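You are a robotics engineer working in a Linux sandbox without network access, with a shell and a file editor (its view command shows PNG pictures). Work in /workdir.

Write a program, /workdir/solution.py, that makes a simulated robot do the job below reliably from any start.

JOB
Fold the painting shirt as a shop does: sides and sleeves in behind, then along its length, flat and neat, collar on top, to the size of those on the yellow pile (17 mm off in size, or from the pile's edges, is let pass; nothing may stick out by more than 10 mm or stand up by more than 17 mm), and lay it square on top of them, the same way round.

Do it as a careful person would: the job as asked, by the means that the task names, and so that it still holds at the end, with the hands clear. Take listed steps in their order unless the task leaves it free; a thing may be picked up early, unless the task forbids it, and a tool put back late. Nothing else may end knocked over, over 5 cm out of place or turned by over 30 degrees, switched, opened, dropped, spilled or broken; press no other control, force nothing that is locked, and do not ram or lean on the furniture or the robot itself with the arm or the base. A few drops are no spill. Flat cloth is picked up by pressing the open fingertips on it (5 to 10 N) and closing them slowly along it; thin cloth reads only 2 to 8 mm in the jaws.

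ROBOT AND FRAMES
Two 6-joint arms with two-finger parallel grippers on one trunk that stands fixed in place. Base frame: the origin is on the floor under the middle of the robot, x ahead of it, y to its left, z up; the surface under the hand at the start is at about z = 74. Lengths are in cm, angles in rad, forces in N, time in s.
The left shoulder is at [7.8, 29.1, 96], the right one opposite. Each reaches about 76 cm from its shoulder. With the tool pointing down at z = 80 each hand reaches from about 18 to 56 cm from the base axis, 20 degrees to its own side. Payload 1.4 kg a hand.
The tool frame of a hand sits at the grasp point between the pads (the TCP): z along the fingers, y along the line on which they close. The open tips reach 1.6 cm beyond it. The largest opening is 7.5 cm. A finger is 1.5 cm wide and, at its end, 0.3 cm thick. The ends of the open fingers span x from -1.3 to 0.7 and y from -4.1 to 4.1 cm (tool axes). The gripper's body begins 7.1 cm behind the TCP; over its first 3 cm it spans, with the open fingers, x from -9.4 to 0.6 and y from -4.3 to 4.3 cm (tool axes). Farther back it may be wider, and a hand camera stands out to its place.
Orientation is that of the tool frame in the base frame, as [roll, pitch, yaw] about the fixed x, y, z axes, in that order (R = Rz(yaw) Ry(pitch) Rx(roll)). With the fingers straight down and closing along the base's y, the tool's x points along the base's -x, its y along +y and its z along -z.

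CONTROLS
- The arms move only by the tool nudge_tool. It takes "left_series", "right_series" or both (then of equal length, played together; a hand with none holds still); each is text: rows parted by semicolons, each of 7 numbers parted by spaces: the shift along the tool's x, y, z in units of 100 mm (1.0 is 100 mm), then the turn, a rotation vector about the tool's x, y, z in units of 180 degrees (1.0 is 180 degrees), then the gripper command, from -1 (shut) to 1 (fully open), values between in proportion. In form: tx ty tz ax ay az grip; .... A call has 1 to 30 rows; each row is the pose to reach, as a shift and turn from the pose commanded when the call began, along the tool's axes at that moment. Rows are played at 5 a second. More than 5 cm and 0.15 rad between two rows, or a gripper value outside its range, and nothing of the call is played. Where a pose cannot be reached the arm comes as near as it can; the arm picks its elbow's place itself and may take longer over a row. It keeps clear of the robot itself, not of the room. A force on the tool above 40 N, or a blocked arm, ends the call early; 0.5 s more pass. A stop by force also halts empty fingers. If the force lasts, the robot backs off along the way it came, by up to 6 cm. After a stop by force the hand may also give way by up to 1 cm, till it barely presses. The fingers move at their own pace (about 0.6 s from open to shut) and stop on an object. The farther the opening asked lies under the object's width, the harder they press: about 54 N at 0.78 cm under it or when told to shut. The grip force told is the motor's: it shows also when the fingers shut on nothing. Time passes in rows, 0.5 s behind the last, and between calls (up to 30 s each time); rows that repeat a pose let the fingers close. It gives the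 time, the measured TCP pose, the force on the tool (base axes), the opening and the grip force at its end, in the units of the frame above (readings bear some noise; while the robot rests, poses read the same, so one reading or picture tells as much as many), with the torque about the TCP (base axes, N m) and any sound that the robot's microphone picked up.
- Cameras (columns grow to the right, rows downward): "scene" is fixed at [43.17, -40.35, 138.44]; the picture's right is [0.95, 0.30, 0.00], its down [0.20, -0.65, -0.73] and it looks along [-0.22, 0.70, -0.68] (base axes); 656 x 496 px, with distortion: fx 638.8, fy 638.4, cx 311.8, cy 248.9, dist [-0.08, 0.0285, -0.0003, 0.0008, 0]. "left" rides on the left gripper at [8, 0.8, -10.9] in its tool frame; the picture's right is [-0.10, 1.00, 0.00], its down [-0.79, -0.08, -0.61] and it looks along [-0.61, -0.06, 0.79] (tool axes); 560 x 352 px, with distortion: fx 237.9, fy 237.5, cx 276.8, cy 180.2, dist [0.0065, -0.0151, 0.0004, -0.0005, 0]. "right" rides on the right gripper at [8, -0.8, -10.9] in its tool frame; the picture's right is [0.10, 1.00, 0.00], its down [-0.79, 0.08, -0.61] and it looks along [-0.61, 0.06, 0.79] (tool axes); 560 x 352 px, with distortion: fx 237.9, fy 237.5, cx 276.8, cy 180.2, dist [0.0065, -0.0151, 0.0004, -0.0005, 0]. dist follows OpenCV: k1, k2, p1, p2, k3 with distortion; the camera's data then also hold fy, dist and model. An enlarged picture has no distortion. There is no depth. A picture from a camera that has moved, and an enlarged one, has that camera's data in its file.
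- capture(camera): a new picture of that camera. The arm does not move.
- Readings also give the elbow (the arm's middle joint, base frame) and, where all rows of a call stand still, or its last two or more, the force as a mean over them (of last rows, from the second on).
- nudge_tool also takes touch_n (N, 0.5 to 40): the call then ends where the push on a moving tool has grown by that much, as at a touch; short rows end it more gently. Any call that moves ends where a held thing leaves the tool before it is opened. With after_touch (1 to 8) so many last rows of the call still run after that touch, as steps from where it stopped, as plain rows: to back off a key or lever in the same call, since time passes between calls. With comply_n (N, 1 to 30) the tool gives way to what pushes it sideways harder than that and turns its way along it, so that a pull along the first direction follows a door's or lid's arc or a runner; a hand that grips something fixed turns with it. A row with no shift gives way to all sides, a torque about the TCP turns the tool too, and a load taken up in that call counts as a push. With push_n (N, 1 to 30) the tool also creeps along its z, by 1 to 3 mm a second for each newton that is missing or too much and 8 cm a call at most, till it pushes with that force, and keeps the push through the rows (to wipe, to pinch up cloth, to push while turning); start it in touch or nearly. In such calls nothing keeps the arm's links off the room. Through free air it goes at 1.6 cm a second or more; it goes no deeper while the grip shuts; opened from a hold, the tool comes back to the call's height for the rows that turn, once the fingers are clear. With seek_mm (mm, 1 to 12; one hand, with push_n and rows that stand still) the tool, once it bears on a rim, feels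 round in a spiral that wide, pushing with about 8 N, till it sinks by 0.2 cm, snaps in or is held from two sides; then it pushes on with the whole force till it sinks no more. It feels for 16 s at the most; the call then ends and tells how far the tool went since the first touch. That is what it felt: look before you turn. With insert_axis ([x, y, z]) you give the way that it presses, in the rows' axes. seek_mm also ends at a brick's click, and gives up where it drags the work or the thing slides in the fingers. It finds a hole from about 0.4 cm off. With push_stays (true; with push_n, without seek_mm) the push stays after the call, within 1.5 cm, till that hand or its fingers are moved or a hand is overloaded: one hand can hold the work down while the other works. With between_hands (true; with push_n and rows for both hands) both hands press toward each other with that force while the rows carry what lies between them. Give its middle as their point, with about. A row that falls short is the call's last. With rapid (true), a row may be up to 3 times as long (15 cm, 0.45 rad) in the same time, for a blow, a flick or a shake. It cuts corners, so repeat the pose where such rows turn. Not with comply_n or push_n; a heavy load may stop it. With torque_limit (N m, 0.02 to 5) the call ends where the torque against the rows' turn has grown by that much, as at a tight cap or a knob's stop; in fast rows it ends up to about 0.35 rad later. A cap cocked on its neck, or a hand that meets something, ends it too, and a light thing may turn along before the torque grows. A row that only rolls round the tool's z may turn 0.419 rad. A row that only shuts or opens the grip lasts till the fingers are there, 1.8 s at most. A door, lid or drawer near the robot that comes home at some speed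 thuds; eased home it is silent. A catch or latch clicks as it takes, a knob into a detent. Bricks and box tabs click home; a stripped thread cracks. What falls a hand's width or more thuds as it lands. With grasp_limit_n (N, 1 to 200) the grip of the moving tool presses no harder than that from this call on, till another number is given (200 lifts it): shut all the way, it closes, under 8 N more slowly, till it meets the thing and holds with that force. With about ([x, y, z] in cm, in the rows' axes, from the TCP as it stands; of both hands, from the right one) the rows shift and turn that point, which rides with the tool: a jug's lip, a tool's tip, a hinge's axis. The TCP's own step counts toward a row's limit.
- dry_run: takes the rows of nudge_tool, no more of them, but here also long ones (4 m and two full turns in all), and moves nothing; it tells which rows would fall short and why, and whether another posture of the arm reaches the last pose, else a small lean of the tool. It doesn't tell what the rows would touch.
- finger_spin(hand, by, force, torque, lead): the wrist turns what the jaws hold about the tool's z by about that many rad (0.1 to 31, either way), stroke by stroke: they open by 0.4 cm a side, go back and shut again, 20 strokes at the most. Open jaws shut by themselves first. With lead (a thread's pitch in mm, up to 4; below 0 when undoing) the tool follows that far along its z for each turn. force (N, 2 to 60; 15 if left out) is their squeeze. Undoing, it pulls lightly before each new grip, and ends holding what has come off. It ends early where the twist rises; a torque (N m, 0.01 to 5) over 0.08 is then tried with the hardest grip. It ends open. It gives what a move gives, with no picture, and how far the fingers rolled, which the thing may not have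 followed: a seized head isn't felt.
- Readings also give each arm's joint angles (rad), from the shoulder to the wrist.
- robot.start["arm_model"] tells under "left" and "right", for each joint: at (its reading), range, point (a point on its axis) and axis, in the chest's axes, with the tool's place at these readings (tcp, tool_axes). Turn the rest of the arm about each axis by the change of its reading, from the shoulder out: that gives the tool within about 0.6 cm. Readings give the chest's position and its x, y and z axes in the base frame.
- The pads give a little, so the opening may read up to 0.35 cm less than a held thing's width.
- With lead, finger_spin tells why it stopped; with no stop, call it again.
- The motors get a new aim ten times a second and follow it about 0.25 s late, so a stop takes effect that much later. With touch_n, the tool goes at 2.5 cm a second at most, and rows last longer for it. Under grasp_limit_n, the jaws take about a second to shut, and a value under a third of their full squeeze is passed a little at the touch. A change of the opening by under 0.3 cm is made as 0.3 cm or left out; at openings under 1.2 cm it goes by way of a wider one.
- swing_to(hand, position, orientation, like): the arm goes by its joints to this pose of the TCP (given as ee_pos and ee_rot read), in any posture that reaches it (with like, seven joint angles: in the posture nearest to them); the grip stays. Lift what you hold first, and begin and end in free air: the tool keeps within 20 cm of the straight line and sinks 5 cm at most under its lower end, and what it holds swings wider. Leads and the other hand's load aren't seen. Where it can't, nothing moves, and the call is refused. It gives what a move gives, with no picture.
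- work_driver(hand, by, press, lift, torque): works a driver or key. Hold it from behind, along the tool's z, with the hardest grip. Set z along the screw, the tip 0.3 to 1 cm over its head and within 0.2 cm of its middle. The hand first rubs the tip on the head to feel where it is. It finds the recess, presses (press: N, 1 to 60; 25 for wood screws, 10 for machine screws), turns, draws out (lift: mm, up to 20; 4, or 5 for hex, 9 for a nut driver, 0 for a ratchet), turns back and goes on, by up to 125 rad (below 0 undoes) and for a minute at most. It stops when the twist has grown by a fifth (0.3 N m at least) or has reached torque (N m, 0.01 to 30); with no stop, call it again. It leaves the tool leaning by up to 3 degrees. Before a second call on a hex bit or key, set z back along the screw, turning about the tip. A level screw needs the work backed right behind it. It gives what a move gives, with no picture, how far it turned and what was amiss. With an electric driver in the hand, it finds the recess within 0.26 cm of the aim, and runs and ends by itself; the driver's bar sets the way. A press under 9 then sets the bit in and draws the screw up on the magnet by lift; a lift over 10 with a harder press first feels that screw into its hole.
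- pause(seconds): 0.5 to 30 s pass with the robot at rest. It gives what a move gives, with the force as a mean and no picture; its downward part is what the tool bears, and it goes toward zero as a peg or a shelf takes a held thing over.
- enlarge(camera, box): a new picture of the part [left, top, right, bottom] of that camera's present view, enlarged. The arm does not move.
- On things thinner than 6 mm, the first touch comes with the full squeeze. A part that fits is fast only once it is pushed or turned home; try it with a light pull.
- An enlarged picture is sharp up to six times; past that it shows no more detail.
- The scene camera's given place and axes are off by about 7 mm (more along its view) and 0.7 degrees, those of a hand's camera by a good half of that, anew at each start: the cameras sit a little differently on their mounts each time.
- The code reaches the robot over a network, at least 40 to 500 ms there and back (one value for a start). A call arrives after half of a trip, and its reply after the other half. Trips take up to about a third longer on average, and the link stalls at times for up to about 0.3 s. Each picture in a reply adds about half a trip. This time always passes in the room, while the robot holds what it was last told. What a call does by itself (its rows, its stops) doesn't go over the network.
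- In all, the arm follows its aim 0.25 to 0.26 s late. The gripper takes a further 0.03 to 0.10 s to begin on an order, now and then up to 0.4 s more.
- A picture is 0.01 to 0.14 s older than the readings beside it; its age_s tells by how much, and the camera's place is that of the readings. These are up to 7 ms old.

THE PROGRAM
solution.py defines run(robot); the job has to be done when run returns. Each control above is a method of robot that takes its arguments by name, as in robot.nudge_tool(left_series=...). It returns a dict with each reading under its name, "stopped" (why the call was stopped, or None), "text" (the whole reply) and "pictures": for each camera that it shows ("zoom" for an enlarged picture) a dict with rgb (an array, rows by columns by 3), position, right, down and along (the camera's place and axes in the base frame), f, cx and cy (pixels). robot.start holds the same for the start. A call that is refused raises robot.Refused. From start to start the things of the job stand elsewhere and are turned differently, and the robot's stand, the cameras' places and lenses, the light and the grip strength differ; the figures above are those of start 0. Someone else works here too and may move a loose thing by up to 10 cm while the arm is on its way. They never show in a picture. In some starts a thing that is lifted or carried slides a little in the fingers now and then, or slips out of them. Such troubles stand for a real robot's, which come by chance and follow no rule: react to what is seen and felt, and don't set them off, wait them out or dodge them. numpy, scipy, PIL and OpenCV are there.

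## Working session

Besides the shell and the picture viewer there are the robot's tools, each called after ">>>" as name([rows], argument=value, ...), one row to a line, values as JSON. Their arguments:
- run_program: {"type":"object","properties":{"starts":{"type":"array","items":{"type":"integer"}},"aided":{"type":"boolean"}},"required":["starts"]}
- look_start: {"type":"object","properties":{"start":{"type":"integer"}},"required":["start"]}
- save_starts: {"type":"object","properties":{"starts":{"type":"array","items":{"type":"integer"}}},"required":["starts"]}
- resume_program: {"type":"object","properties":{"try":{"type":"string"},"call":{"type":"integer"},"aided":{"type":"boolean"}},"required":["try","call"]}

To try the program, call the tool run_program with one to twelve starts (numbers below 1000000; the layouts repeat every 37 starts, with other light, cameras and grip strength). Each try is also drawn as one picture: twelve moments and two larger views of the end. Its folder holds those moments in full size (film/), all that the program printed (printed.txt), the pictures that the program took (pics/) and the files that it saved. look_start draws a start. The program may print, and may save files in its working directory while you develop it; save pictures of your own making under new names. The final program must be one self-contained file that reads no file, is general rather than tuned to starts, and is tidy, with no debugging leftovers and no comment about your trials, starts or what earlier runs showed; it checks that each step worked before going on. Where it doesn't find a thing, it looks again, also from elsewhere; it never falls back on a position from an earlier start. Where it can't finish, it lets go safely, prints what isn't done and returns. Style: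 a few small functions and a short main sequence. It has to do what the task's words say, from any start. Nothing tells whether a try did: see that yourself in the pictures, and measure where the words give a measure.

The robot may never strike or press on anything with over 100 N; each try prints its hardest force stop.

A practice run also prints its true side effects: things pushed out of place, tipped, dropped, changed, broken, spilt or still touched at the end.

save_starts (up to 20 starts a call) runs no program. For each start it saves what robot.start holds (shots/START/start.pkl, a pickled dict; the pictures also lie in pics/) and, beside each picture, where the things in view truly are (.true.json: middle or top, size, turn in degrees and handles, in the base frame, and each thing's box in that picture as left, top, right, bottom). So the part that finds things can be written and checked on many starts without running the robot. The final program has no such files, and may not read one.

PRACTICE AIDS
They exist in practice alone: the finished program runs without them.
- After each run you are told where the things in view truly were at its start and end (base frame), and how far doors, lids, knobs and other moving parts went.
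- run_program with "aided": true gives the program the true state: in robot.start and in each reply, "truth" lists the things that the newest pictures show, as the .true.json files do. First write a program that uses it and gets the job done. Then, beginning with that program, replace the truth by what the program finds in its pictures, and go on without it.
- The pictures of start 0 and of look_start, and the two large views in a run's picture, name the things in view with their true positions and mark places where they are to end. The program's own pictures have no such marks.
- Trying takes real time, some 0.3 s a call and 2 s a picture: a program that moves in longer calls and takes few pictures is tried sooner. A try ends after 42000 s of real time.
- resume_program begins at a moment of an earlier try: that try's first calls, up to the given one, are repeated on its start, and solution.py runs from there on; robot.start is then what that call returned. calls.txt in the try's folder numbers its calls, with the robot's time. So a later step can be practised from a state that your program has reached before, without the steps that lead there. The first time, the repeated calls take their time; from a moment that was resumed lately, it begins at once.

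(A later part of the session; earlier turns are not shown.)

View /workdir/pics/m.png

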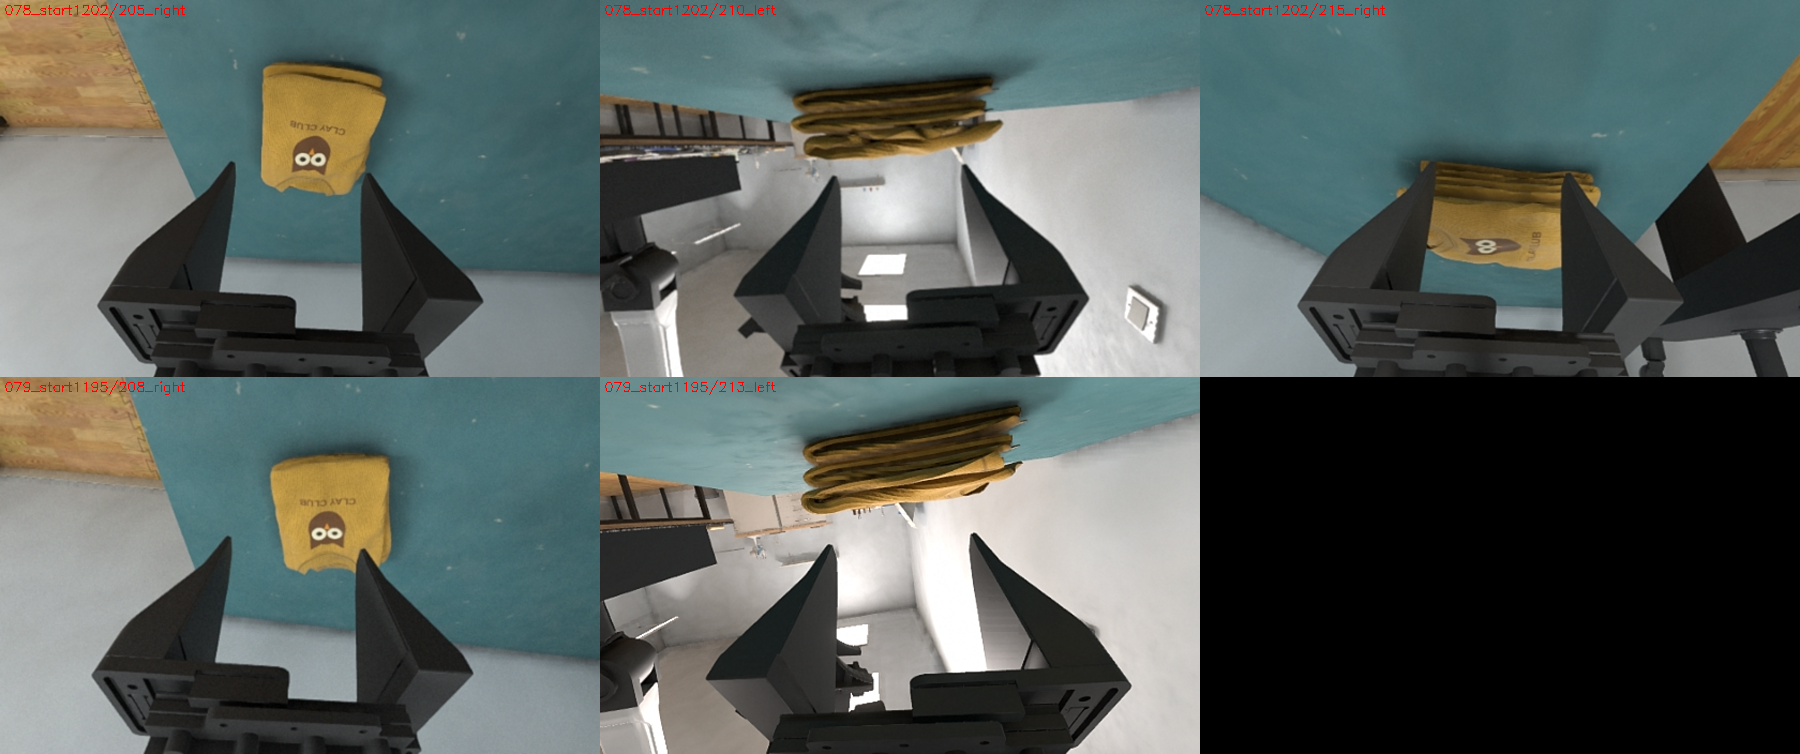

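```bash
cd /workdir && cmp solution.py old/final_077.py && echo same && wc solution.py && cat solution.py | head -420
```

```text
same
 1219  7088 55469 solution.py
"""Fold the painting shirt as a shop does and lay it on the yellow pile.

The shirt stays face up. Each side is lifted by its crease, so that it hangs down and ends behind.
The narrow shirt is then lifted by its middle and laid, doubled, on the pile. If both hands do not
reach the pile, it is slid nearer for this and back afterwards. Lengths are in cm.
"""
import re
from contextlib import contextmanager
from copy import copy
from itertools import product

import cv2
import numpy as np
from scipy import ndimage as ndi
from scipy.cluster.hierarchy import fclusterdata
from scipy.optimize import least_squares
from scipy.spatial.transform import Rotation

TABLE = 74.0
CLOTH = 74.25
UP = np.array([0.0, 0.0, 1.0])
TIP = np.array([0.2, 0.0, 1.6])     # between the fingertips, in tool axes
OPEN = 7.5
EMPTY = 0.1     # shut jaws that read less than this hold nothing
JOINTS = [0, 1, 3, 4, 5, 6]
STIFFNESS = np.array([260, 260, 200, 45, 28, 28]) * 100.0     # N cm per rad
DEGREE = np.radians(1)
# An arm's errors: joint offsets, its mount, its camera's mount, and each joint's share of its lag.
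USUAL_ERRORS = np.r_[np.zeros(10), -0.6 * DEGREE, np.zeros(7), [0.3] * 6]
ERROR_SPREAD = np.r_[DEGREE * np.array([0.5, 0.7, 0.6, 2.5, 1.5, 2]), 0.7, 0.4, 0.4,
                     DEGREE * np.array([0.4, 0.6, 0.1]), [0.3] * 3, [0.3 * DEGREE] * 3, [0.2] * 6]
PARKED = np.array([-0.3, -0.1, 1.9, 1.1, 1.57, 0.0])
# Half outline of the spread shirt: (from the hem, from the centre line).
HALF = np.array([(0, 16.65), (26.4, 16.65), (24.8, 20.7), (33.9, 26.1), (41, 14.5),
                 (44.2, 6.4), (45.2, 5.4), (44, 3.5), (43.5, 0)])
OUTLINE = np.r_[HALF, (HALF[:-1] * [1, -1])[::-1]]
EYES = np.array([32.7, 0.0])
# Outline of a folded shirt of the pile, from its middle, and the heights at which such outlines lie.
HALF_FOLDED = np.array([(-11, 2), (-10.6, 7.6), (-9.8, 8.4), (-3, 8.9), (8.1, 9.05), (9.2, 7.9),
                        (9.8, 6), (11, 4.9), (10, 3), (9.7, 0)])
FOLDED = np.r_[HALF_FOLDED, (HALF_FOLDED[:-1] * [1, -1])[::-1]]
PILE_HALF = np.array([11.4, 9.4])
FOLDED_EYES = np.array([-0.45, 0.25])
# Where the hands' cameras look at the spread shirt from: (back, outward, up, wrist roll).
OUTLOOKS = ((15, 14, 40, -1.4), (6, 8, 36, -1.7), (20, 6, 30, -0.4), (22, -4, 34, 0.7), (14, -18, 30, -0.6),
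            (10, 0, 26, 0.9), (2, 4, 34, 1.7), (18, 14, 44, 1.4), (10, 18, 27, 1.7))
LAYERS = (75.2, 77.3, 79.6)
PILE_SEARCH = np.array([(38, -40, TABLE), (52, -25, TABLE), (40, 35, TABLE)])
# The side creases, from the centre line at the hem and at the shoulder; the cross crease, from the hem.
FIRST_CREASE, SECOND_CREASE, CROSS_CREASE = (8.5, 9.0), (7.85, 8.65), 22.2
# For the cross fold: each hand's distance from the centre line, and the height of the ridge that they hold.
HALF_GRIP, RIDGE = 3.85, 8.4
# The way of the doubled shirt, from its cross crease and from the pile's middle:
# (toward the collar, height, tilt, pull to each side, extra leans of the hands).
SPLAYED = (0.12, -0.02)
LIFTING = ((0, 0), (0.8, 4, 0, 0.5), (6, 18.2, 0.44, 0.5, SPLAYED), (6, 23.7, 0.55, 0.5, SPLAYED))
LAYING = ((10.3, 23.7, 0.55, 0.5, SPLAYED), (9.7, 21.2, 0.55, 0.5, SPLAYED), (1.4, 9.7, 0.4, 0.5, SPLAYED),
          (-4.8, 6.4, 0.52, 0.7), (-6.1, 9.4, 0.42, 3), (-7.3, 14.2, 0.2, 4))
# Where the folded shirt is pressed flat, from its middle.
PAT_SPOTS = ((5, 4.8), (5, -4.8), (0, -4.8), (0, 4.8), (-5, 4.8), (-5, -4.8), (-9.7, -4.8), (-9.7, 4.8),
             (-7.5, 4.9), (-2.5, 5.5), (2.5, 5.5), (7, 5.5), (6, 0), (1, 0),
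             (7, -5.5), (2.5, -5.5), (-2.5, -5.5), (-7.5, -4.8), (-8, -2.8), (-8, 3.6), (-4, 3.4),
             (-1, -3), (-3, -3.3), (-5, -3.6), (-7, -3.9), (-9, -3.9))
# A shirt that lands farther aside than ASKEW is laid again; TOLERANCE is let pass at the end.
ASKEW, TOLERANCE = 0.5, 1.7


class Failed(Exception):
    """A step could not be done."""


# ---------------------------------------------------------------- geometry

def turn(vector):
    return cv2.Rodrigues(np.asarray(vector, float))[0]


def turn_vector(matrix):
    return Rotation.from_matrix(matrix).as_rotvec()


def unit(vector):
    return vector / np.linalg.norm(vector, axis=-1, keepdims=True)


def heading(angle):
    return np.array([np.cos(angle), np.sin(angle), 0.0])


class Frame:
    """A place on the table: u points toward the collar, v to the left of it."""

    def __init__(self, x, y, angle):
        self.origin = np.array([x, y, TABLE])
        self.angle = angle
        self.u, self.v = heading(angle), heading(angle + np.pi / 2)

    def at(self, a, b, height=0.0):
        return self.origin + a * self.u + b * self.v + height * UP

    def local(self, points):
        return (points - self.origin) @ np.array([self.u, self.v]).T

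    def moved(self, a, b, angle=0.0):
        return Frame(*self.at(a, b)[:2], self.angle + angle)

    def way_to(self, other):
        return np.r_[self.local(other.origin), other.angle - self.angle]

    def values(self):
        return [*self.origin[:2], self.angle]


def outside(points, polygon):
    """Signed distance of each point from a clockwise polygon; outside is positive."""
    sides = np.roll(polygon, -1, 0) - polygon
    rel = points[:, None] - polygon
    share = np.clip((rel * sides).sum(2) / (sides * sides).sum(1), 0, 1)
    gap = rel - share[..., None] * sides
    length = np.linalg.norm(gap, axis=2)
    i, k = np.arange(len(points)), length.argmin(1)
    return length[i, k] * np.sign(gap[i, k, 1] * sides[k, 0] - gap[i, k, 0] * sides[k, 1])


def minimise(miss, seed, low, high):
    """Least squares within bounds; miss takes a stack of trial values."""
    def slope(x):
        values = miss(x + 1e-6 * np.eye(len(x) + 1, len(x)))
        return (values[:-1] - values[-1]).T / 1e-6
    return least_squares(lambda x: miss(x[None])[0], np.clip(seed, low + 1e-3, high - 1e-3), slope,
                         (low, high), max_nfev=40, ftol=1e-3, xtol=1e-5).x


# -------------------------------------------------------------------- arms

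class Arm:
    """Kinematics of one arm, with the errors of its joints, its mount and its camera's mount."""

    def __init__(self, name, start):
        model = start["arm_model"][name]
        self.name, self.side = name, 1 if name == "left" else -1
        chest = np.array(start["chest position"])
        self.zero = np.array(model["at"])[JOINTS]
        self.low, self.high = np.array(model["range"])[JOINTS].T
        self.points = np.array(model["point"])[JOINTS] + chest
        self.axes = np.array([unit(a) for a in np.array(model["axis"])[JOINTS]])
        self.tool = Rotation.from_matrix(np.array(model["tool_axes"]).T).as_matrix()
        self.tip = np.array(model["tcp"]) + chest + self.tool @ TIP
        self.errors = USUAL_ERRORS
        self.read(start)
        self.aim, self.opening = self.joints, OPEN
        tip, axes = self.forward(self.joints)
        eye, view = given_pose(start["pictures"][name])
        self.eye, self.view = axes.T @ (eye - tip), axes.T @ view

    def read(self, reply):
        self.joints = np.array(reply[self.name + "_joint angles"])[JOINTS]
        self.force = np.array(reply[self.name + "_ft_force"])
        self.width = reply[self.name + "_grip_width"]

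    def chain(self, joints, errors):
        """Fingertips, tool axes and a point on each joint, for one posture or a stack of them."""
        angles = (joints + errors[:6] - self.zero)[..., None, None]
        cross = np.cross(np.eye(3), self.axes[:, None])
        spins = np.eye(3) + np.sin(angles) * cross + (1 - np.cos(angles)) * (cross @ cross)
        rot, points = turn(errors[9:12]), [self.points[0] + errors[6:9] + 0 * angles[..., 0, 0, :]]
        for i, link in enumerate(np.diff(np.r_[self.points, [self.tip]], axis=0)):
            rot = rot @ spins[..., i, :, :]
            points.append(points[-1] + rot @ link)
        return points[-1], rot @ self.tool, np.stack(points, axis=-2)

    def forward(self, joints):
        """The fingertips and the tool's axes, as the robot reads them."""
        return self.chain(joints, 0 * self.errors)[:2]

    def true(self, joints):
        """The fingertips and the tool's axes, as they truly are."""
        return self.chain(joints, self.errors)[:2]

    def pose(self):
        return self.true(self.joints + self.errors[18:] * (self.aim - self.joints))

    def rows_between(self, first, second):
        """How many rows the way between two postures needs, judged by its fastest tenth."""
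        tips, axes = self.forward(np.linspace(first, second, 11))
        steps = np.diff(tips, axis=0) / 4.6, turn_vector(axes[:-1].swapaxes(1, 2) @ axes[1:]) / 0.14
        return 1 + int(10 * np.linalg.norm(steps, axis=2).max())

    def camera(self, joints, errors):
        tip, axes = self.chain(joints, errors)[:2]
        return tip + axes @ (self.eye + errors[12:15]), axes @ turn(errors[15:18]) @ self.view

    def solve(self, tip, axes, seed):
        """The joint readings that truly give this pose, as nearly as the arm can."""
        def miss(joints):
            at, rot = self.true(joints)
            return np.c_[at - tip, 6 * (rot - axes).reshape(-1, 9), 60 * np.maximum(0.42 - joints[:, 2], 0)]
        return minimise(miss, seed, self.low + 0.005, self.high - 0.005)

    def shifted(self, joints, shift):
        tip, axes = self.true(joints)
        return self.solve(tip + shift, axes, joints)

    def pressing(self, joints, force):
        """The aim that makes the soft joints press straight down with this force."""
        levers = (self.forward(joints + 1e-6 * np.eye(6))[0] - self.forward(joints)[0])[:, 2] / 1e-6
        return np.clip(joints - force * levers / STIFFNESS, self.low + 0.005, self.high - 0.005)

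    def solve_view(self, eye, target, roll):
        """Joint readings that put the camera near eye, with target above the fingers."""
        def miss(joints):
            at, view = self.camera(joints, self.errors)
            sight = view @ unit(np.array([0, -0.36, 1.0]))
            return np.c_[at - eye, 100 * (sight - unit(target - at)), 4 * (joints[:, 5] - roll)]
        return minimise(miss, [0.3, 0.3, 1.4, 1.2, 1.5, roll], self.low + 0.06, self.high - 0.06)

    def solve_top_view(self, target, bearing, height):
        """Joint readings that put the camera over target, the fingers pointing along bearing."""
        def miss(joints):
            at, view = self.camera(joints, self.errors)
            sight = view @ unit(np.array([0, -0.28, 1.0]))
            return np.c_[(at - target - height * UP) * [0.5, 0.5, 1], 100 * (sight - unit(target - at)),
                         40 * view[..., 0] @ heading(bearing), 60 * np.maximum(0.5 - joints[:, 2], 0)]
        away = target - self.points[0]
        seed = [-self.side * np.arctan2(away[1], away[0]), 0.3, 1.2, 0.6, 1.57, 0]
        return minimise(miss, seed, self.low + 0.06, self.high - 0.06)


def hand_axes(yaw, lean=0.0, tilt=0.0):
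    """Fingers down, the camera looking along yaw; leant that way, then tilted to its left."""
    return turn(UP * yaw) @ turn([tilt, 0, 0]) @ turn([0, -lean, 0]) @ np.diag([-1.0, 1.0, -1.0])


def nearly_reached(why):
    """Whether a move ended early only because a row fell a little short."""
    short = np.array(re.findall(r"short by ([\d.]+) cm and ([\d.]+) rad", why), float)
    return len(short) > 0 and (short <= (0.6, 0.1)).all()


class Rig:
    """Both arms, moved by the true poses of their fingertips."""

    def __init__(self, robot):
        self.robot = robot
        self.left, self.right = self.arms = [Arm(name, robot.start) for name in ("left", "right")]
        self.pile = self.scene = None
        self.trunk_room = 3.0

    def take(self, reply, moved):
        """Note the readings; gives why the move ended early, if it did."""
        for arm in self.arms:
            arm.read(reply)
        why = reply["stopped"] or "; ".join(re.findall("out of reach.*", reply["text"]))
        if why:
            for arm in moved:
                arm.aim = arm.joints
        return why

    def swing(self, arm, joints):
        tip, axes = arm.forward(joints)
        reply = self.robot.swing_to(
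            hand=arm.name, position=(tip - axes @ TIP).tolist(),
            orientation=Rotation.from_matrix(axes).as_euler("xyz").tolist(),
            like=np.insert(joints, 2, 0.0).tolist())
        arm.aim = joints
        if self.take(reply, [arm]):
            raise Failed("the %s arm was stopped on its way" % arm.name)

    def series(self, arm, rows):
        tip0, axes0 = arm.forward(arm.aim)
        text = []
        for *joints, opening in rows:
            tip, axes = arm.forward(joints)
            shift = axes0.T @ (tip - axes @ TIP - tip0) + TIP
            row = [*shift / 10, *turn_vector(axes0.T @ axes) / np.pi, 2 * opening / OPEN - 1]
            text.append(" ".join("%.5f" % value for value in row))
        return "; ".join(text)

    def play(self, rows, false_alarms=5):
        """Play {arm: [(joints, opening), ...]}, adding rows where a step is too long."""
        full = {arm: [np.r_[arm.aim, arm.opening]] for arm in rows}
        for step in zip(*rows.values()):
            count = max(arm.rows_between(full[arm][-1][:6], row[0]) for arm, row in zip(rows, step))
            for arm, row in zip(rows, step):
                full[arm].extend(np.linspace(full[arm][-1], np.r_[row], count + 1)[1:])
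        for first in range(1, max(map(len, full.values())), 30):
            part = {arm: full[arm][first:first + 30] for arm in rows}
            reply = self.robot.nudge_tool(**{arm.name + "_series": self.series(arm, part[arm]) for arm in rows})
            for arm in rows:
                arm.aim, arm.opening = part[arm][-1][:6], part[arm][-1][6]
            why = self.take(reply, rows)
            if not why:
                continue
            still_held = "left the tool" in why and min(arm.width for arm in rows) > EMPTY
            if not false_alarms or not (still_held or nearly_reached(why)):
                raise Failed("a move ended early: " + why)
            row = first + int(re.search(r"row (\d+)|$", why)[1] or len(part[arm])) - 1
            if nearly_reached(why):
                for arm in rows:
                    arm.aim, arm.opening = full[arm][row][:6], full[arm][row][6]
                row += 1
            return self.play({arm: [(rest[:6], rest[6]) for rest in full[arm][row:]] for arm in rows}, false_alarms - 1)


# ------------------------------------------------------------------ vision

def given_pose(picture):
    axes = np.array([picture["right"], picture["down"], picture["along"]]).T
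    return np.array(picture["position"], float), Rotation.from_matrix(axes).as_matrix()


def rays(picture, pixels):
    if not len(pixels):
        return np.zeros((0, 3))
    lens = np.array([[picture["f"], 0, picture["cx"]],
                     [0, picture.get("fy", picture["f"]), picture["cy"]], [0, 0, 1]])
    flat = cv2.undistortPoints(np.asarray(pixels, float).reshape(-1, 1, 2), lens,
                               np.array(picture.get("dist", np.zeros(5)), float))[:, 0]
    return np.c_[flat, np.ones(len(flat))]


def on_plane(sights, camera, height):
    eye, view = camera
    world = sights @ view.T
    return eye + world * ((height - eye[2]) / np.minimum(world[:, 2], -1e-3))[:, None]


def balanced(picture):
    """The picture without its colour cast: red is judged on the cloth, blue on the table."""
    red, green, blue = cv2.split(cv2.blur(picture["rgb"], (3, 3))[::3, ::3] + 1.0)
    tint = np.where(red < 250, red / green / 1.27, 1)     # overexposed cloth tells nothing
    on_cloth = tint[(red > 1.7 * blue) & (green > 1.4 * blue) & (red > 100)]
    on_table = (blue / green)[(red < 0.9 * green) & (green > 60)] / 1.035
    cast = [np.median(np.r_[ratios, np.ones(50)]) for ratios in (on_cloth, [], on_table)]
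    return np.minimum(picture["rgb"] / np.float32(cast), 255)


def channels(picture):
    return cv2.split(cv2.GaussianBlur(balanced(picture), (0, 0), 0.8))


def colours(picture):
    """Masks of the yellow cloth and of the table, and how yellow each pixel is."""
    red, green, blue = channels(picture)
    warmth = (red - blue) / (red + blue + 10)
    cloth = ndi.binary_dilation((warmth > 0.2) & (green > 1.3 * blue), iterations=2) & (warmth > 0.1)
    table = (red < 0.85 * green) & (red < 0.85 * blue) & (green > 35)
    return ndi.binary_opening(cloth, iterations=2), table, red - blue


def edge_sights(picture):
    """Lines of sight to where yellow cloth borders on the table."""
    cloth, table, yellow = colours(picture)
    row, col = np.nonzero(cloth & ~ndi.binary_erosion(cloth, border_value=1))
    slope = np.gradient(cv2.GaussianBlur(cloth.astype(np.float32), (0, 0), 2))
    out = -np.array([slope[0][row, col], slope[1][row, col]])
    out /= np.linalg.norm(out, axis=0) + 1e-9
    at = np.array([row, col], float)
    keep = np.all([ndi.map_coordinates(table, at + d * out, order=0) for d in (4, 6)], axis=0)
    at, out = at[:, keep], out[:, keep]
    across = at[..., None] + out[..., None] * np.arange(-3, 3.1, 0.5)
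    level = ndi.map_coordinates(yellow, across, order=1, mode="nearest")
    level = np.clip((level - level[:, -1:]) / (level[:, :1] - level[:, -1:] + 1e-6), 0, 1)
    return rays(picture, (at + (level.sum(1) / 2 - 3.25) * out)[::-1].T)


def eye_sights(picture):
    """Lines of sight to what is white within yellow cloth: the eyes of the printed owl."""
    rgb = balanced(picture)
    red, green, blue = cv2.split(rgb)
    inside = ndi.binary_erosion(ndi.binary_fill_holes(colours(picture)[0]), iterations=4)
    around = cv2.medianBlur(rgb.astype(np.uint8), 41)
    row, col = np.nonzero(inside & (blue > 0.62 * red) & (green >= around[..., 1]) & (blue > 1.6 * around[..., 2]))
    return rays(picture, np.c_[col, row])


def fingertip_sights(pictures):
    """Lines of sight to the two open fingertips: what stays dark in all of a hand's pictures."""
    light = cv2.GaussianBlur(np.mean([p["rgb"][..., 1] for p in pictures], axis=0), (0, 0), 0.7)
    cx, cy, f = (pictures[0][key] for key in ("cx", "cy", "f"))
    tips = []
    for side in (-1, 1):
        left, top = int(cx + side * 0.27 * f) - 35, int(cy - 0.13 * f) - 35
        window = light[top:top + 80, left:left + 70]
        labels = ndi.label(window < (np.median(window[:10]) + np.percentile(window, 5)) / 2)[0]
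        row, col = np.nonzero(labels == np.bincount(labels[-1])[1:].argmax() + 1)
        tips.append((left + col[row <= row.min() + 2].mean(), top + row.min() - 0.5))
    return rays(pictures[0], tips)


class View:
    """A picture from a hand's camera, with the arm's posture."""

    def __init__(self, rig, arm):
        self.picture = rig.robot.capture(camera=arm.name)["pictures"][arm.name]
        self.arm, self.joints, self.lag = arm, arm.joints, arm.aim - arm.joints
        self.edges, self.eyes = edge_sights(self.picture), eye_sights(self.picture)

    def camera(self, errors=None):
        errors = self.arm.errors if errors is None else errors
        return self.arm.camera(self.joints + errors[18:] * self.lag, errors)


def scene(rig):
    return rig.robot.capture(camera="scene")["pictures"]["scene"]


def disturbed(rig):
    """Whether the fixed camera shows bare table where cloth lay at the last look."""
    picture = scene(rig)
    red, green, _ = channels(picture)
    table, tint = colours(picture)[1], (green - red) / (green + red + 1)
    table &= tint > 0.7 * np.median(tint[table])     # the dark hands take on a little of the table's tint
    bared = ndi.binary_erosion(colours(rig.scene)[0] & table, iterations=2).sum()
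    return bared > 300


def thin(items, count):
    """About so many of the items; the step is odd, since a picture's row mostly holds two edges."""
    return items[::len(items) // count | 1]
```

```bash
cd /workdir && sed -n 420,830p solution.py
```

```text
    return items[::len(items) // count | 1]


def edge_points(views, height):
    return np.concatenate([on_plane(view.edges, view.camera(), height) for view in views])


def eye_points(views, height, near, within=5):
    """The points of the owl's eyes, if they show near this place."""
    points = np.concatenate([on_plane(view.eyes, view.camera(), height) for view in views])
    points = points[np.linalg.norm((points - near)[:, :2], axis=1) < within]
    return points if len(points) > 30 else None


def robust_fit(terms, guess, spread, scales):
    """Gauss-Newton over terms (indices, function), held to guess by spread; outliers fade out."""
    x = np.array(guess, float)
    for scale in scales:
        normal, pull = np.eye(len(x)), (guess - x) / spread
        for index, function in terms:
            miss = function(x[index])
            slope = np.array([function(x[index] + nudge) - miss
                              for nudge in np.diag(spread[index] * 1e-5)]) / 1e-5
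            weighted = slope / (1 + (miss / scale) ** 2) / scale ** 2
            normal[np.ix_(index, index)] += weighted @ slope.T
            pull[index] -= weighted @ miss
        x += spread * np.linalg.solve(normal, pull)
    return x


# ---------------------------------------------------------------- planning

# Balls that cover the hand (place in tool axes, radius) and the arm (link, along, above, radius).
HAND = np.array([(9, 0, -13.8, 1.9), (4, 0, -13.5, 1), (-1.5, 5, -8.8, 1.5), (-1.5, -5, -8.8, 1.5),
                 (-8.4, 3.5, -8.4, 2.1), (-8.4, -3.5, -8.4, 2.1), (-4.5, 0, -11, 3.5), (-4.6, 0, -18, 3.7)])
LINKS = np.array([(1, 11, 0, 3.7), (1, 16, 0, 3.7), (1, 21.5, 0.8, 5.2), (2, 1.5, 3.5, 7.5), (2, 11, 3, 3.8),
                  (2, 16, 2.5, 3.8), (2, 22, 0.8, 4.7), (3, 0.7, -0.3, 5.1), (3, 7.4, 3.1, 3.7), (3, 9.9, 2.3, 3.8)])
RADII = np.r_[HAND[:, 3], LINKS[:, 3]]


def balls(arm, joints, true=False):
    tip, axes, points = arm.chain(np.atleast_2d(joints), true * arm.errors)
    link = LINKS[:, 0].astype(int)
    along = unit(np.diff(points, axis=1))
    above = np.cross(along, unit(np.cross(UP, along[:, :1])))
    return np.concatenate([tip[:, None] + HAND[:, :3] @ axes.swapaxes(1, 2),
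                           points[:, link] + along[:, link] * LINKS[:, 1:2] + above[:, link] * LINKS[:, 2:3]], 1)


def box_gaps(centres, low, high):
    return np.linalg.norm(centres - np.clip(centres, low, high), axis=-1) - RADII


def arm_gaps(first, second):
    return (np.linalg.norm(first[:, :, None] - second[:, None], axis=3) - RADII).min(2) - RADII


def intrusion(rig, postures):
    """How much too near each ball is to the table, the wall, the pile, the trunk or the other arm."""
    read = [balls(arm, joints) for arm, joints in postures.items()]
    gaps = []
    for (arm, joints), centres in zip(postures.items(), read):
        true = balls(arm, joints, True)
        gaps += [true[..., 2] - RADII - TABLE - 1.2, 48 - true[..., 1] - RADII]
        if rig.pile:
            on_pile = np.concatenate([rig.pile.local(true), true[..., 2:]], axis=2)
            gaps += [box_gaps(on_pile, [-12, -10, 0], [12, 10, 78.2]) - 1.2]
        gaps += [box_gaps(points, [-20, -49, 0], [15, 49, 85.3]) - room
                 for points, room in ((true, 2.3), (centres, rig.trunk_room))]
        gaps += [box_gaps(centres, [6, y, 0], [6, y, 97])[:, :count] - radius
                 for y, count, radius in ((30 * arm.side, len(HAND), 7), (-30 * arm.side, None, 9.5))]
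    if len(read) == 2:
        apart = arm_gaps(*read)
        gaps += [apart - 2.2, 0.025 * (apart.min(1, keepdims=True) - 8)]
    return np.maximum(-np.concatenate(gaps, axis=1), 0)


def reach(rig, goals, seeds, level=False):
    """Joints that bring each hand's fingertips to its goal (tip, axes), leaning as they must."""
    def miss(stack):
        postures = dict(zip(goals, np.split(stack, len(goals), axis=1)))
        terms = [8 * intrusion(rig, postures)]
        for arm, joints in postures.items():
            (tip, axes), (at, rot) = goals[arm], arm.true(joints)
            terms += [4 * (at - tip), (rot - axes)[..., 1] * ([6, 6, 80] if level else 3),
                      1.5 * (rot - axes)[..., 2], 60 * np.maximum(0.5 - joints[:, 2:3], 0)]
        return np.concatenate(terms + [0.15 * (stack - seed)], axis=1)
    seed = np.concatenate([seeds[arm] for arm in goals])
    low, high = np.concatenate([(arm.low + 0.04, arm.high - 0.04) for arm in goals], axis=1)
    best = minimise(miss, seed, low, high)
    return dict(zip(goals, np.split(best, len(goals)))), np.linalg.norm(miss(best[None])[0, :-len(seed)])


def first_guess(arm, tip, yaw):
    away = tip - arm.points[0]
    bearing = np.arctan2(away[1], away[0])
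    roll = (yaw - bearing + np.pi) % (2 * np.pi) - np.pi
    return np.array([-arm.side * bearing, 0.8, 1.5, 0.7, 1.57, arm.side * roll])


def between(keys, counts):
    """The first key, then the rows from each key to the next, counts of them each time."""
    return np.concatenate([keys[:1]] + [np.linspace(a, b, n + 1)[1:] for a, b, n in zip(keys, keys[1:], counts)])


def line(middle, yaw, tilt=0.0, taut=0.0, leans=(0.0, 0.0)):
    """A row of a plan: a line that the hands hold, pulled taut at each end, with their extra leans."""
    return np.array([*middle, yaw, tilt, taut, *leans])


def line_goals(grips, row, aside=0.0):
    """Poses of the hands that hold the line at {arm: (offset from its middle, lean, roll)}."""
    middle, (yaw, tilt, taut), extra = row[:3], row[3:6], dict(left=row[6], right=row[7])
    return {arm: (middle + (offset + np.sign(offset) * taut) * heading(yaw) + [0, aside * arm.side, 0],
                  hand_axes(yaw, lean + extra[arm.name], tilt) @ turn(UP * roll))
            for arm, (offset, lean, roll) in grips.items()}


def first_postures(rig, grips, row):
    """Postures for the first row, found by bringing the hands in from their own sides."""
    postures = {arm: first_guess(arm, tip, row[3] + grips[arm][2])
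                for arm, (tip, _) in line_goals(grips, row, 16).items()}
    for aside in (16, 8, 3, 0):
        postures, miss = reach(rig, line_goals(grips, row, aside), postures, level=aside < 5)
    return postures, miss


def trace(rig, grips, rows, first, level):
    """Postures and misses along the rows; a row that came out badly is solved again from the next one."""
    steps = [first]
    for row in rows[1:]:
        steps.append(reach(rig, line_goals(grips, row), steps[-1][0], level))
    for i in range(len(rows) - 2, 0, -1):
        if steps[i][1] > steps[i + 1][1] + 0.5:
            again = reach(rig, line_goals(grips, rows[i]), steps[i + 1][0], level)
            steps[i] = min(steps[i], again, key=lambda step: step[1])
    return [postures for postures, _ in steps], np.array([miss for _, miss in steps])


def either_way(grips):
    """These grips {arm: (offset, lean)} with each hand either way round."""
    return [{arm: (*grips[arm], roll) for arm, roll in zip(grips, rolls)}
            for rolls in product((0, np.pi), repeat=len(grips))]


def holds(rig, row, choices):
    """(grips, postures, miss) for each choice of grips, the easiest first."""
    return sorted(((grips, *first_postures(rig, grips, row)) for grips in choices), key=lambda hold: hold[2])


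def plan(rig, rows, choices, level=False):
    """The best path of postures along rows, among the choices of hold."""
    starts = holds(rig, rows[0], choices)
    paths = [trace(rig, grips, rows, first, level) for grips, *first in starts if first[1] < starts[0][2] + 1]
    path, misses = min(paths, key=lambda found: found[1][0] + found[1].max() + found[1].mean())
    if misses.max() > 8:
        raise Failed("the hands do not reach")
    return path


def shifted(postures, shift):
    return {arm: arm.shifted(joints, shift) for arm, joints in postures.items()}


def follow(rig, path, opening=0.0):
    """Move along path; where one arm comes after the other, in steps too short to catch it up."""
    steps = [{arm: arm.aim for arm in path[0]}]
    for postures in path:
        last, count = steps[-1], 1
        if len(postures) == 2:
            ends = [balls(arm, [last[arm], postures[arm]]) for arm in postures]
            gaps = arm_gaps(ends[0][[0, 1, 0, 1]], ends[1][[0, 1, 1, 0]]).min(1)
            count = int(np.clip(1 + 3.5 * (gaps[:2].min() - gaps.min()) / max(gaps[:2].min() - 1, 1), 1, 5))
        steps += [{arm: last[arm] + (postures[arm] - last[arm]) * (i + 1) / count for arm in last}
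                  for i in range(count)]
    rig.play({arm: [(postures[arm], opening) for postures in steps[1:]] for arm in path[0]})


def travel(rig, arm, joints):
    """Swing to a posture, unless the way there comes too near something."""
    ways = {each: np.linspace(each.aim, joints if each is arm else each.aim, 14) for each in rig.arms}
    near = intrusion(rig, ways).max(1)
    if near.max() > near[0] + 0.6:
        return False
    try:
        rig.swing(arm, joints)
    except rig.robot.Refused:
        return False
    return True


def park(rig):
    for arm in rig.arms + rig.arms[:1]:
        if abs(arm.aim - PARKED).max() > 0.05:
            travel(rig, arm, PARKED)


def set_opening(rig, arms, opening):
    if any(arm.opening != opening for arm in arms):
        follow(rig, [{arm: arm.aim for arm in arms}], opening)


def approach(rig, poses, seeds, opening):
    """Bring the hands above these poses, each from its own side, the nearer one first."""
    set_opening(rig, poses, opening)
    for aside in (5, 10, 16):
        goals = {arm: (tip + [0, aside * arm.side, 9], axes) for arm, (tip, axes) in poses.items()}
        above = reach(rig, goals, seeds)[0]
        if all(travel(rig, arm, above[arm]) for arm in sorted(poses, key=lambda arm: poses[arm][0][0])):
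            return
    raise Failed("the hands found no way to the shirt")


def press(rig, touch, force, free, opening):
    """Press the open fingertips down from the postures in which they touch, until they bear this force."""
    push, rows = dict.fromkeys(touch, force), [touch]
    for _ in range(4):
        follow(rig, rows + [{arm: arm.pressing(touch[arm], push[arm]) for arm in touch}], opening)
        short = {arm: force - (arm.force[2] - free[arm]) for arm in touch}
        if max(short.values()) < 2.5:
            break
        push, rows = {arm: push[arm] + max(short[arm], 0) for arm in touch}, []


def rehearse(rig, path):
    """Ask the robot whether this path keeps clear of its trunk; if not, later plans leave more room."""
    rows = {arm.name + "_series": rig.series(arm, [np.r_[postures[arm], 0] for postures in path[:30]])
            for arm in path[0]}
    if "robot's body" in rig.robot.dry_run(**rows)["text"]:
        rig.trunk_room += 1
        raise Failed("the hands would meet the trunk")


def bite(rig, touch, free, opening, force, thickness):
    """Press the open fingertips on the cloth and close them slowly, until they hold this much."""
    widths = np.r_[np.arange(opening, 0, -0.7)[1:], 0]
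    for harder in (0, 2, 4):
        press(rig, touch, force + harder, free, opening)
        try:
            rig.play({arm: [(arm.shifted(arm.aim, UP * 0.03 * (i % 2)), width) for i, width in enumerate(widths, 1)]
                      for arm in touch})
        except Failed:
            continue
        touch = {arm: joints for arm, joints in touch.items() if arm.width < thickness}
        if not touch:
            break
    check_hold(rig)


def pinch(rig, path, openings, force, thickness):
    """Take up the cloth where path begins. With two openings: raise a ridge, then take all of it."""
    postures = path[0]
    poses = {arm: arm.true(joints) for arm, joints in postures.items()}
    approach(rig, poses, postures, openings[0])
    follow(rig, [shifted(postures, height * UP) for height in (4, 2.5)], openings[0])
    rehearse(rig, path)
    if disturbed(rig):
        raise Failed("something was moved")
    free = {arm: arm.force[2] for arm in postures}
    touch = {arm: arm.shifted(postures[arm], (poses[arm][0] - arm.pose()[0]) * [0.7, 0.7, 0] + 0.35 * UP)
             for arm in postures}
    bite(rig, touch, free, openings[0], force, thickness)
    for opening in openings[1:]:
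        follow(rig, [shifted(touch, height * UP) for height in (0, 4, 4)])
        follow(rig, [shifted(touch, height * UP) for height in (4, 4, 4, 4, 4, 4, 3, 1.5)], opening)
        bite(rig, touch, free, opening, force, thickness)


def check_hold(rig):
    if min(arm.width for arm in rig.arms) < EMPTY:
        raise Failed("a hand holds no cloth")


def withdraw(rig):
    """Open the hands where they are, lift them clear and park them."""
    arms = [arm for arm in rig.arms if abs(arm.aim - PARKED).max() > 0.05]
    for lift in (0, 5, 7) if arms else ():
        aims = {arm: arm.aim for arm in arms}
        goals = {arm: (arm.true(arm.aim)[0] + lift * UP, arm.true(arm.aim)[1]) for arm in arms}
        try:
            follow(rig, [reach(rig, goals, aims)[0] if lift else aims], max(3, *(arm.opening for arm in arms)))
        except (Failed, rig.robot.Refused):
            continue
    park(rig)


def release(rig, path, opening):
    try:
        follow(rig, path, opening)
    except (Failed, rig.robot.Refused):
        withdraw(rig)


def attempt(rig, step, *arguments):
    """Do a step and park the hands; if it fails, let go first. Tells whether it went through."""
    try:
        step(rig, *arguments)
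    except (Failed, rig.robot.Refused) as error:
        print("Drawing back:", error)
        withdraw(rig)
        return False
    park(rig)
    return True


# ----------------------------------------------------------------- finding

def look(rig, arm, postures):
    views = [View(rig, arm) for joints in postures if travel(rig, arm, joints)]
    park(rig)
    return views


def look_down(rig, arms, target, bearings):
    set_opening(rig, arms, OPEN)
    views = [view for arm in arms
             for view in look(rig, arm, [arm.solve_top_view(target, bearing, 50) for bearing in bearings])]
    if not views:
        raise Failed("no camera could be brought over the table")
    rig.scene = scene(rig)
    return views


def rough_place(points, outline):
    """The frame in which this outline meets the most edge points."""
    size = 200
    cells = np.round(points[:, :2] + [40, 100]).astype(int)
    cells = cells[((cells >= 0) & (cells < size)).all(1)]
    empty = np.ones((size, size), bool)
    empty[cells[:, 0], cells[:, 1]] = False
    near = np.exp(-(ndi.distance_transform_edt(empty) / 2.0) ** 2).astype(np.float32)
    best = []
    for angle in np.arange(-180, 180, 4) * DEGREE:
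        corners = outline @ turn(UP * angle)[:2, :2].T + 50
        stencil = cv2.polylines(np.zeros((101, 101), np.float32),
                                [np.int32(corners[:, ::-1].round())], True, 1.0)
        score = cv2.filter2D(near, -1, stencil / stencil.sum(), borderType=cv2.BORDER_CONSTANT)
        x, y = np.unravel_index(score.argmax(), score.shape)
        best.append((score.max(), x - 40.0, y - 100.0, angle))
    return Frame(*max(best)[1:])


def outline_miss(sights, camera, frame):
    """How far each line of sight misses the spread shirt's outline, in hand-camera pixels."""
    points = on_plane(sights, camera, CLOTH)
    return outside(frame.local(points), OUTLINE) * 240 / np.linalg.norm(points - camera[0], axis=1)


def calibrate(rig, views, shirt):
    """Fit the spread shirt's place and the errors of both arms; also gives the median miss."""
    def view_term(view):
        sights = thin(view.edges[abs(outline_miss(view.edges, view.camera(), shirt)) < 40], 60)
        return lambda x: outline_miss(sights, view.camera(x[3:27] + np.r_[x[27:], np.zeros(18)]), Frame(*x[:3]))

    def tip_term(arm):
        sights = fingertip_sights([view.picture for view in views if view.arm is arm])

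        def miss(x):
            seen = (np.array([[0.3, -3.9, 0], [0.3, 3.9, 0]]) - arm.eye - x[:3]) @ turn(x[3:]) @ arm.view
            return 240 * (seen[:, :2] / seen[:, 2:] - sights[:, :2]).ravel()
        return miss

    own = {arm: 3 + 24 * i + np.arange(24) for i, arm in enumerate(rig.arms)}
    terms = [(np.r_[0:3, own[view.arm], 51 + 6 * i:57 + 6 * i], view_term(view)) for i, view in enumerate(views)]
    terms += [(own[arm][12:18], tip_term(arm)) for arm in rig.arms]
    play = np.tile(DEGREE * np.array([0.17, 0.12, 0.17, 0.27, 0.18, 0.25]), len(views))
    x = robust_fit(terms, np.r_[shirt.values(), USUAL_ERRORS, USUAL_ERRORS, 0 * play],
                   np.r_[50, 50, 1, ERROR_SPREAD, ERROR_SPREAD, play], (20, 10, 5, 3, 2, 1.5, 1.5))
    for arm in rig.arms:
        arm.errors = x[own[arm]]
    return Frame(*x[:3]), np.median(abs(np.concatenate([term(x[index]) for index, term in terms])))


def find_shirt(rig):
    """Look at the spread shirt from many postures, which also tells the errors of both arms."""
    points = [on_plane(edge_sights(p), given_pose(p), CLOTH) for p in rig.robot.start["pictures"].values()]
    shirt = rough_place(np.concatenate(points), OUTLINE)
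    park(rig)
    for _ in range(3):
        middle, views = shirt.at(23, 0), []
        for arm in rig.arms:
            views += look(rig, arm, [arm.solve_view(middle + [-back, out * arm.side, up], middle, roll)
                                     for back, out, up, roll in OUTLOOKS])
        if min(sum(view.arm is arm and len(view.edges) > 100 for view in views) for arm in rig.arms) >= 5:
            shirt, miss = calibrate(rig, views, shirt)
            if miss < 1.5:
                return shirt
        views = look_down(rig, rig.arms, np.array([42.0, 0.0, TABLE]), (0.0, np.pi / 2))
        shirt = rough_place(edge_points(views, CLOTH), OUTLINE)
    raise Failed("the spread shirt was not found")


def fit_pile(views, top, layers):
    """The place of the pile's top shirt, near top, and how far the outline misses."""
    heights = LAYERS[:layers]
    eyes = eye_points(views, heights[-1] + 0.5, top.origin)
    close = outside(top.local(edge_points(views, heights[-1])), FOLDED) < 4
    if eyes is None or close.sum() < 200:
        return top, np.inf
    points = [edge_points(views, height)[close] for height in heights]

    def places(x):
        return [Frame(*x[:3]).moved(*offset) for offset in x[3:].reshape(-1, 3)] + [Frame(*x[:3])]

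    def edge_miss(x):
        return np.min([outside(place.local(p), FOLDED) for place, p in zip(places(x), points)], axis=0)

    def eye_miss(x):
        return np.tile(Frame(*x).local(eyes.mean(0)) - FOLDED_EYES, 60)

    x = robust_fit([(np.arange(3 * layers), edge_miss), (np.arange(3), eye_miss)],
```

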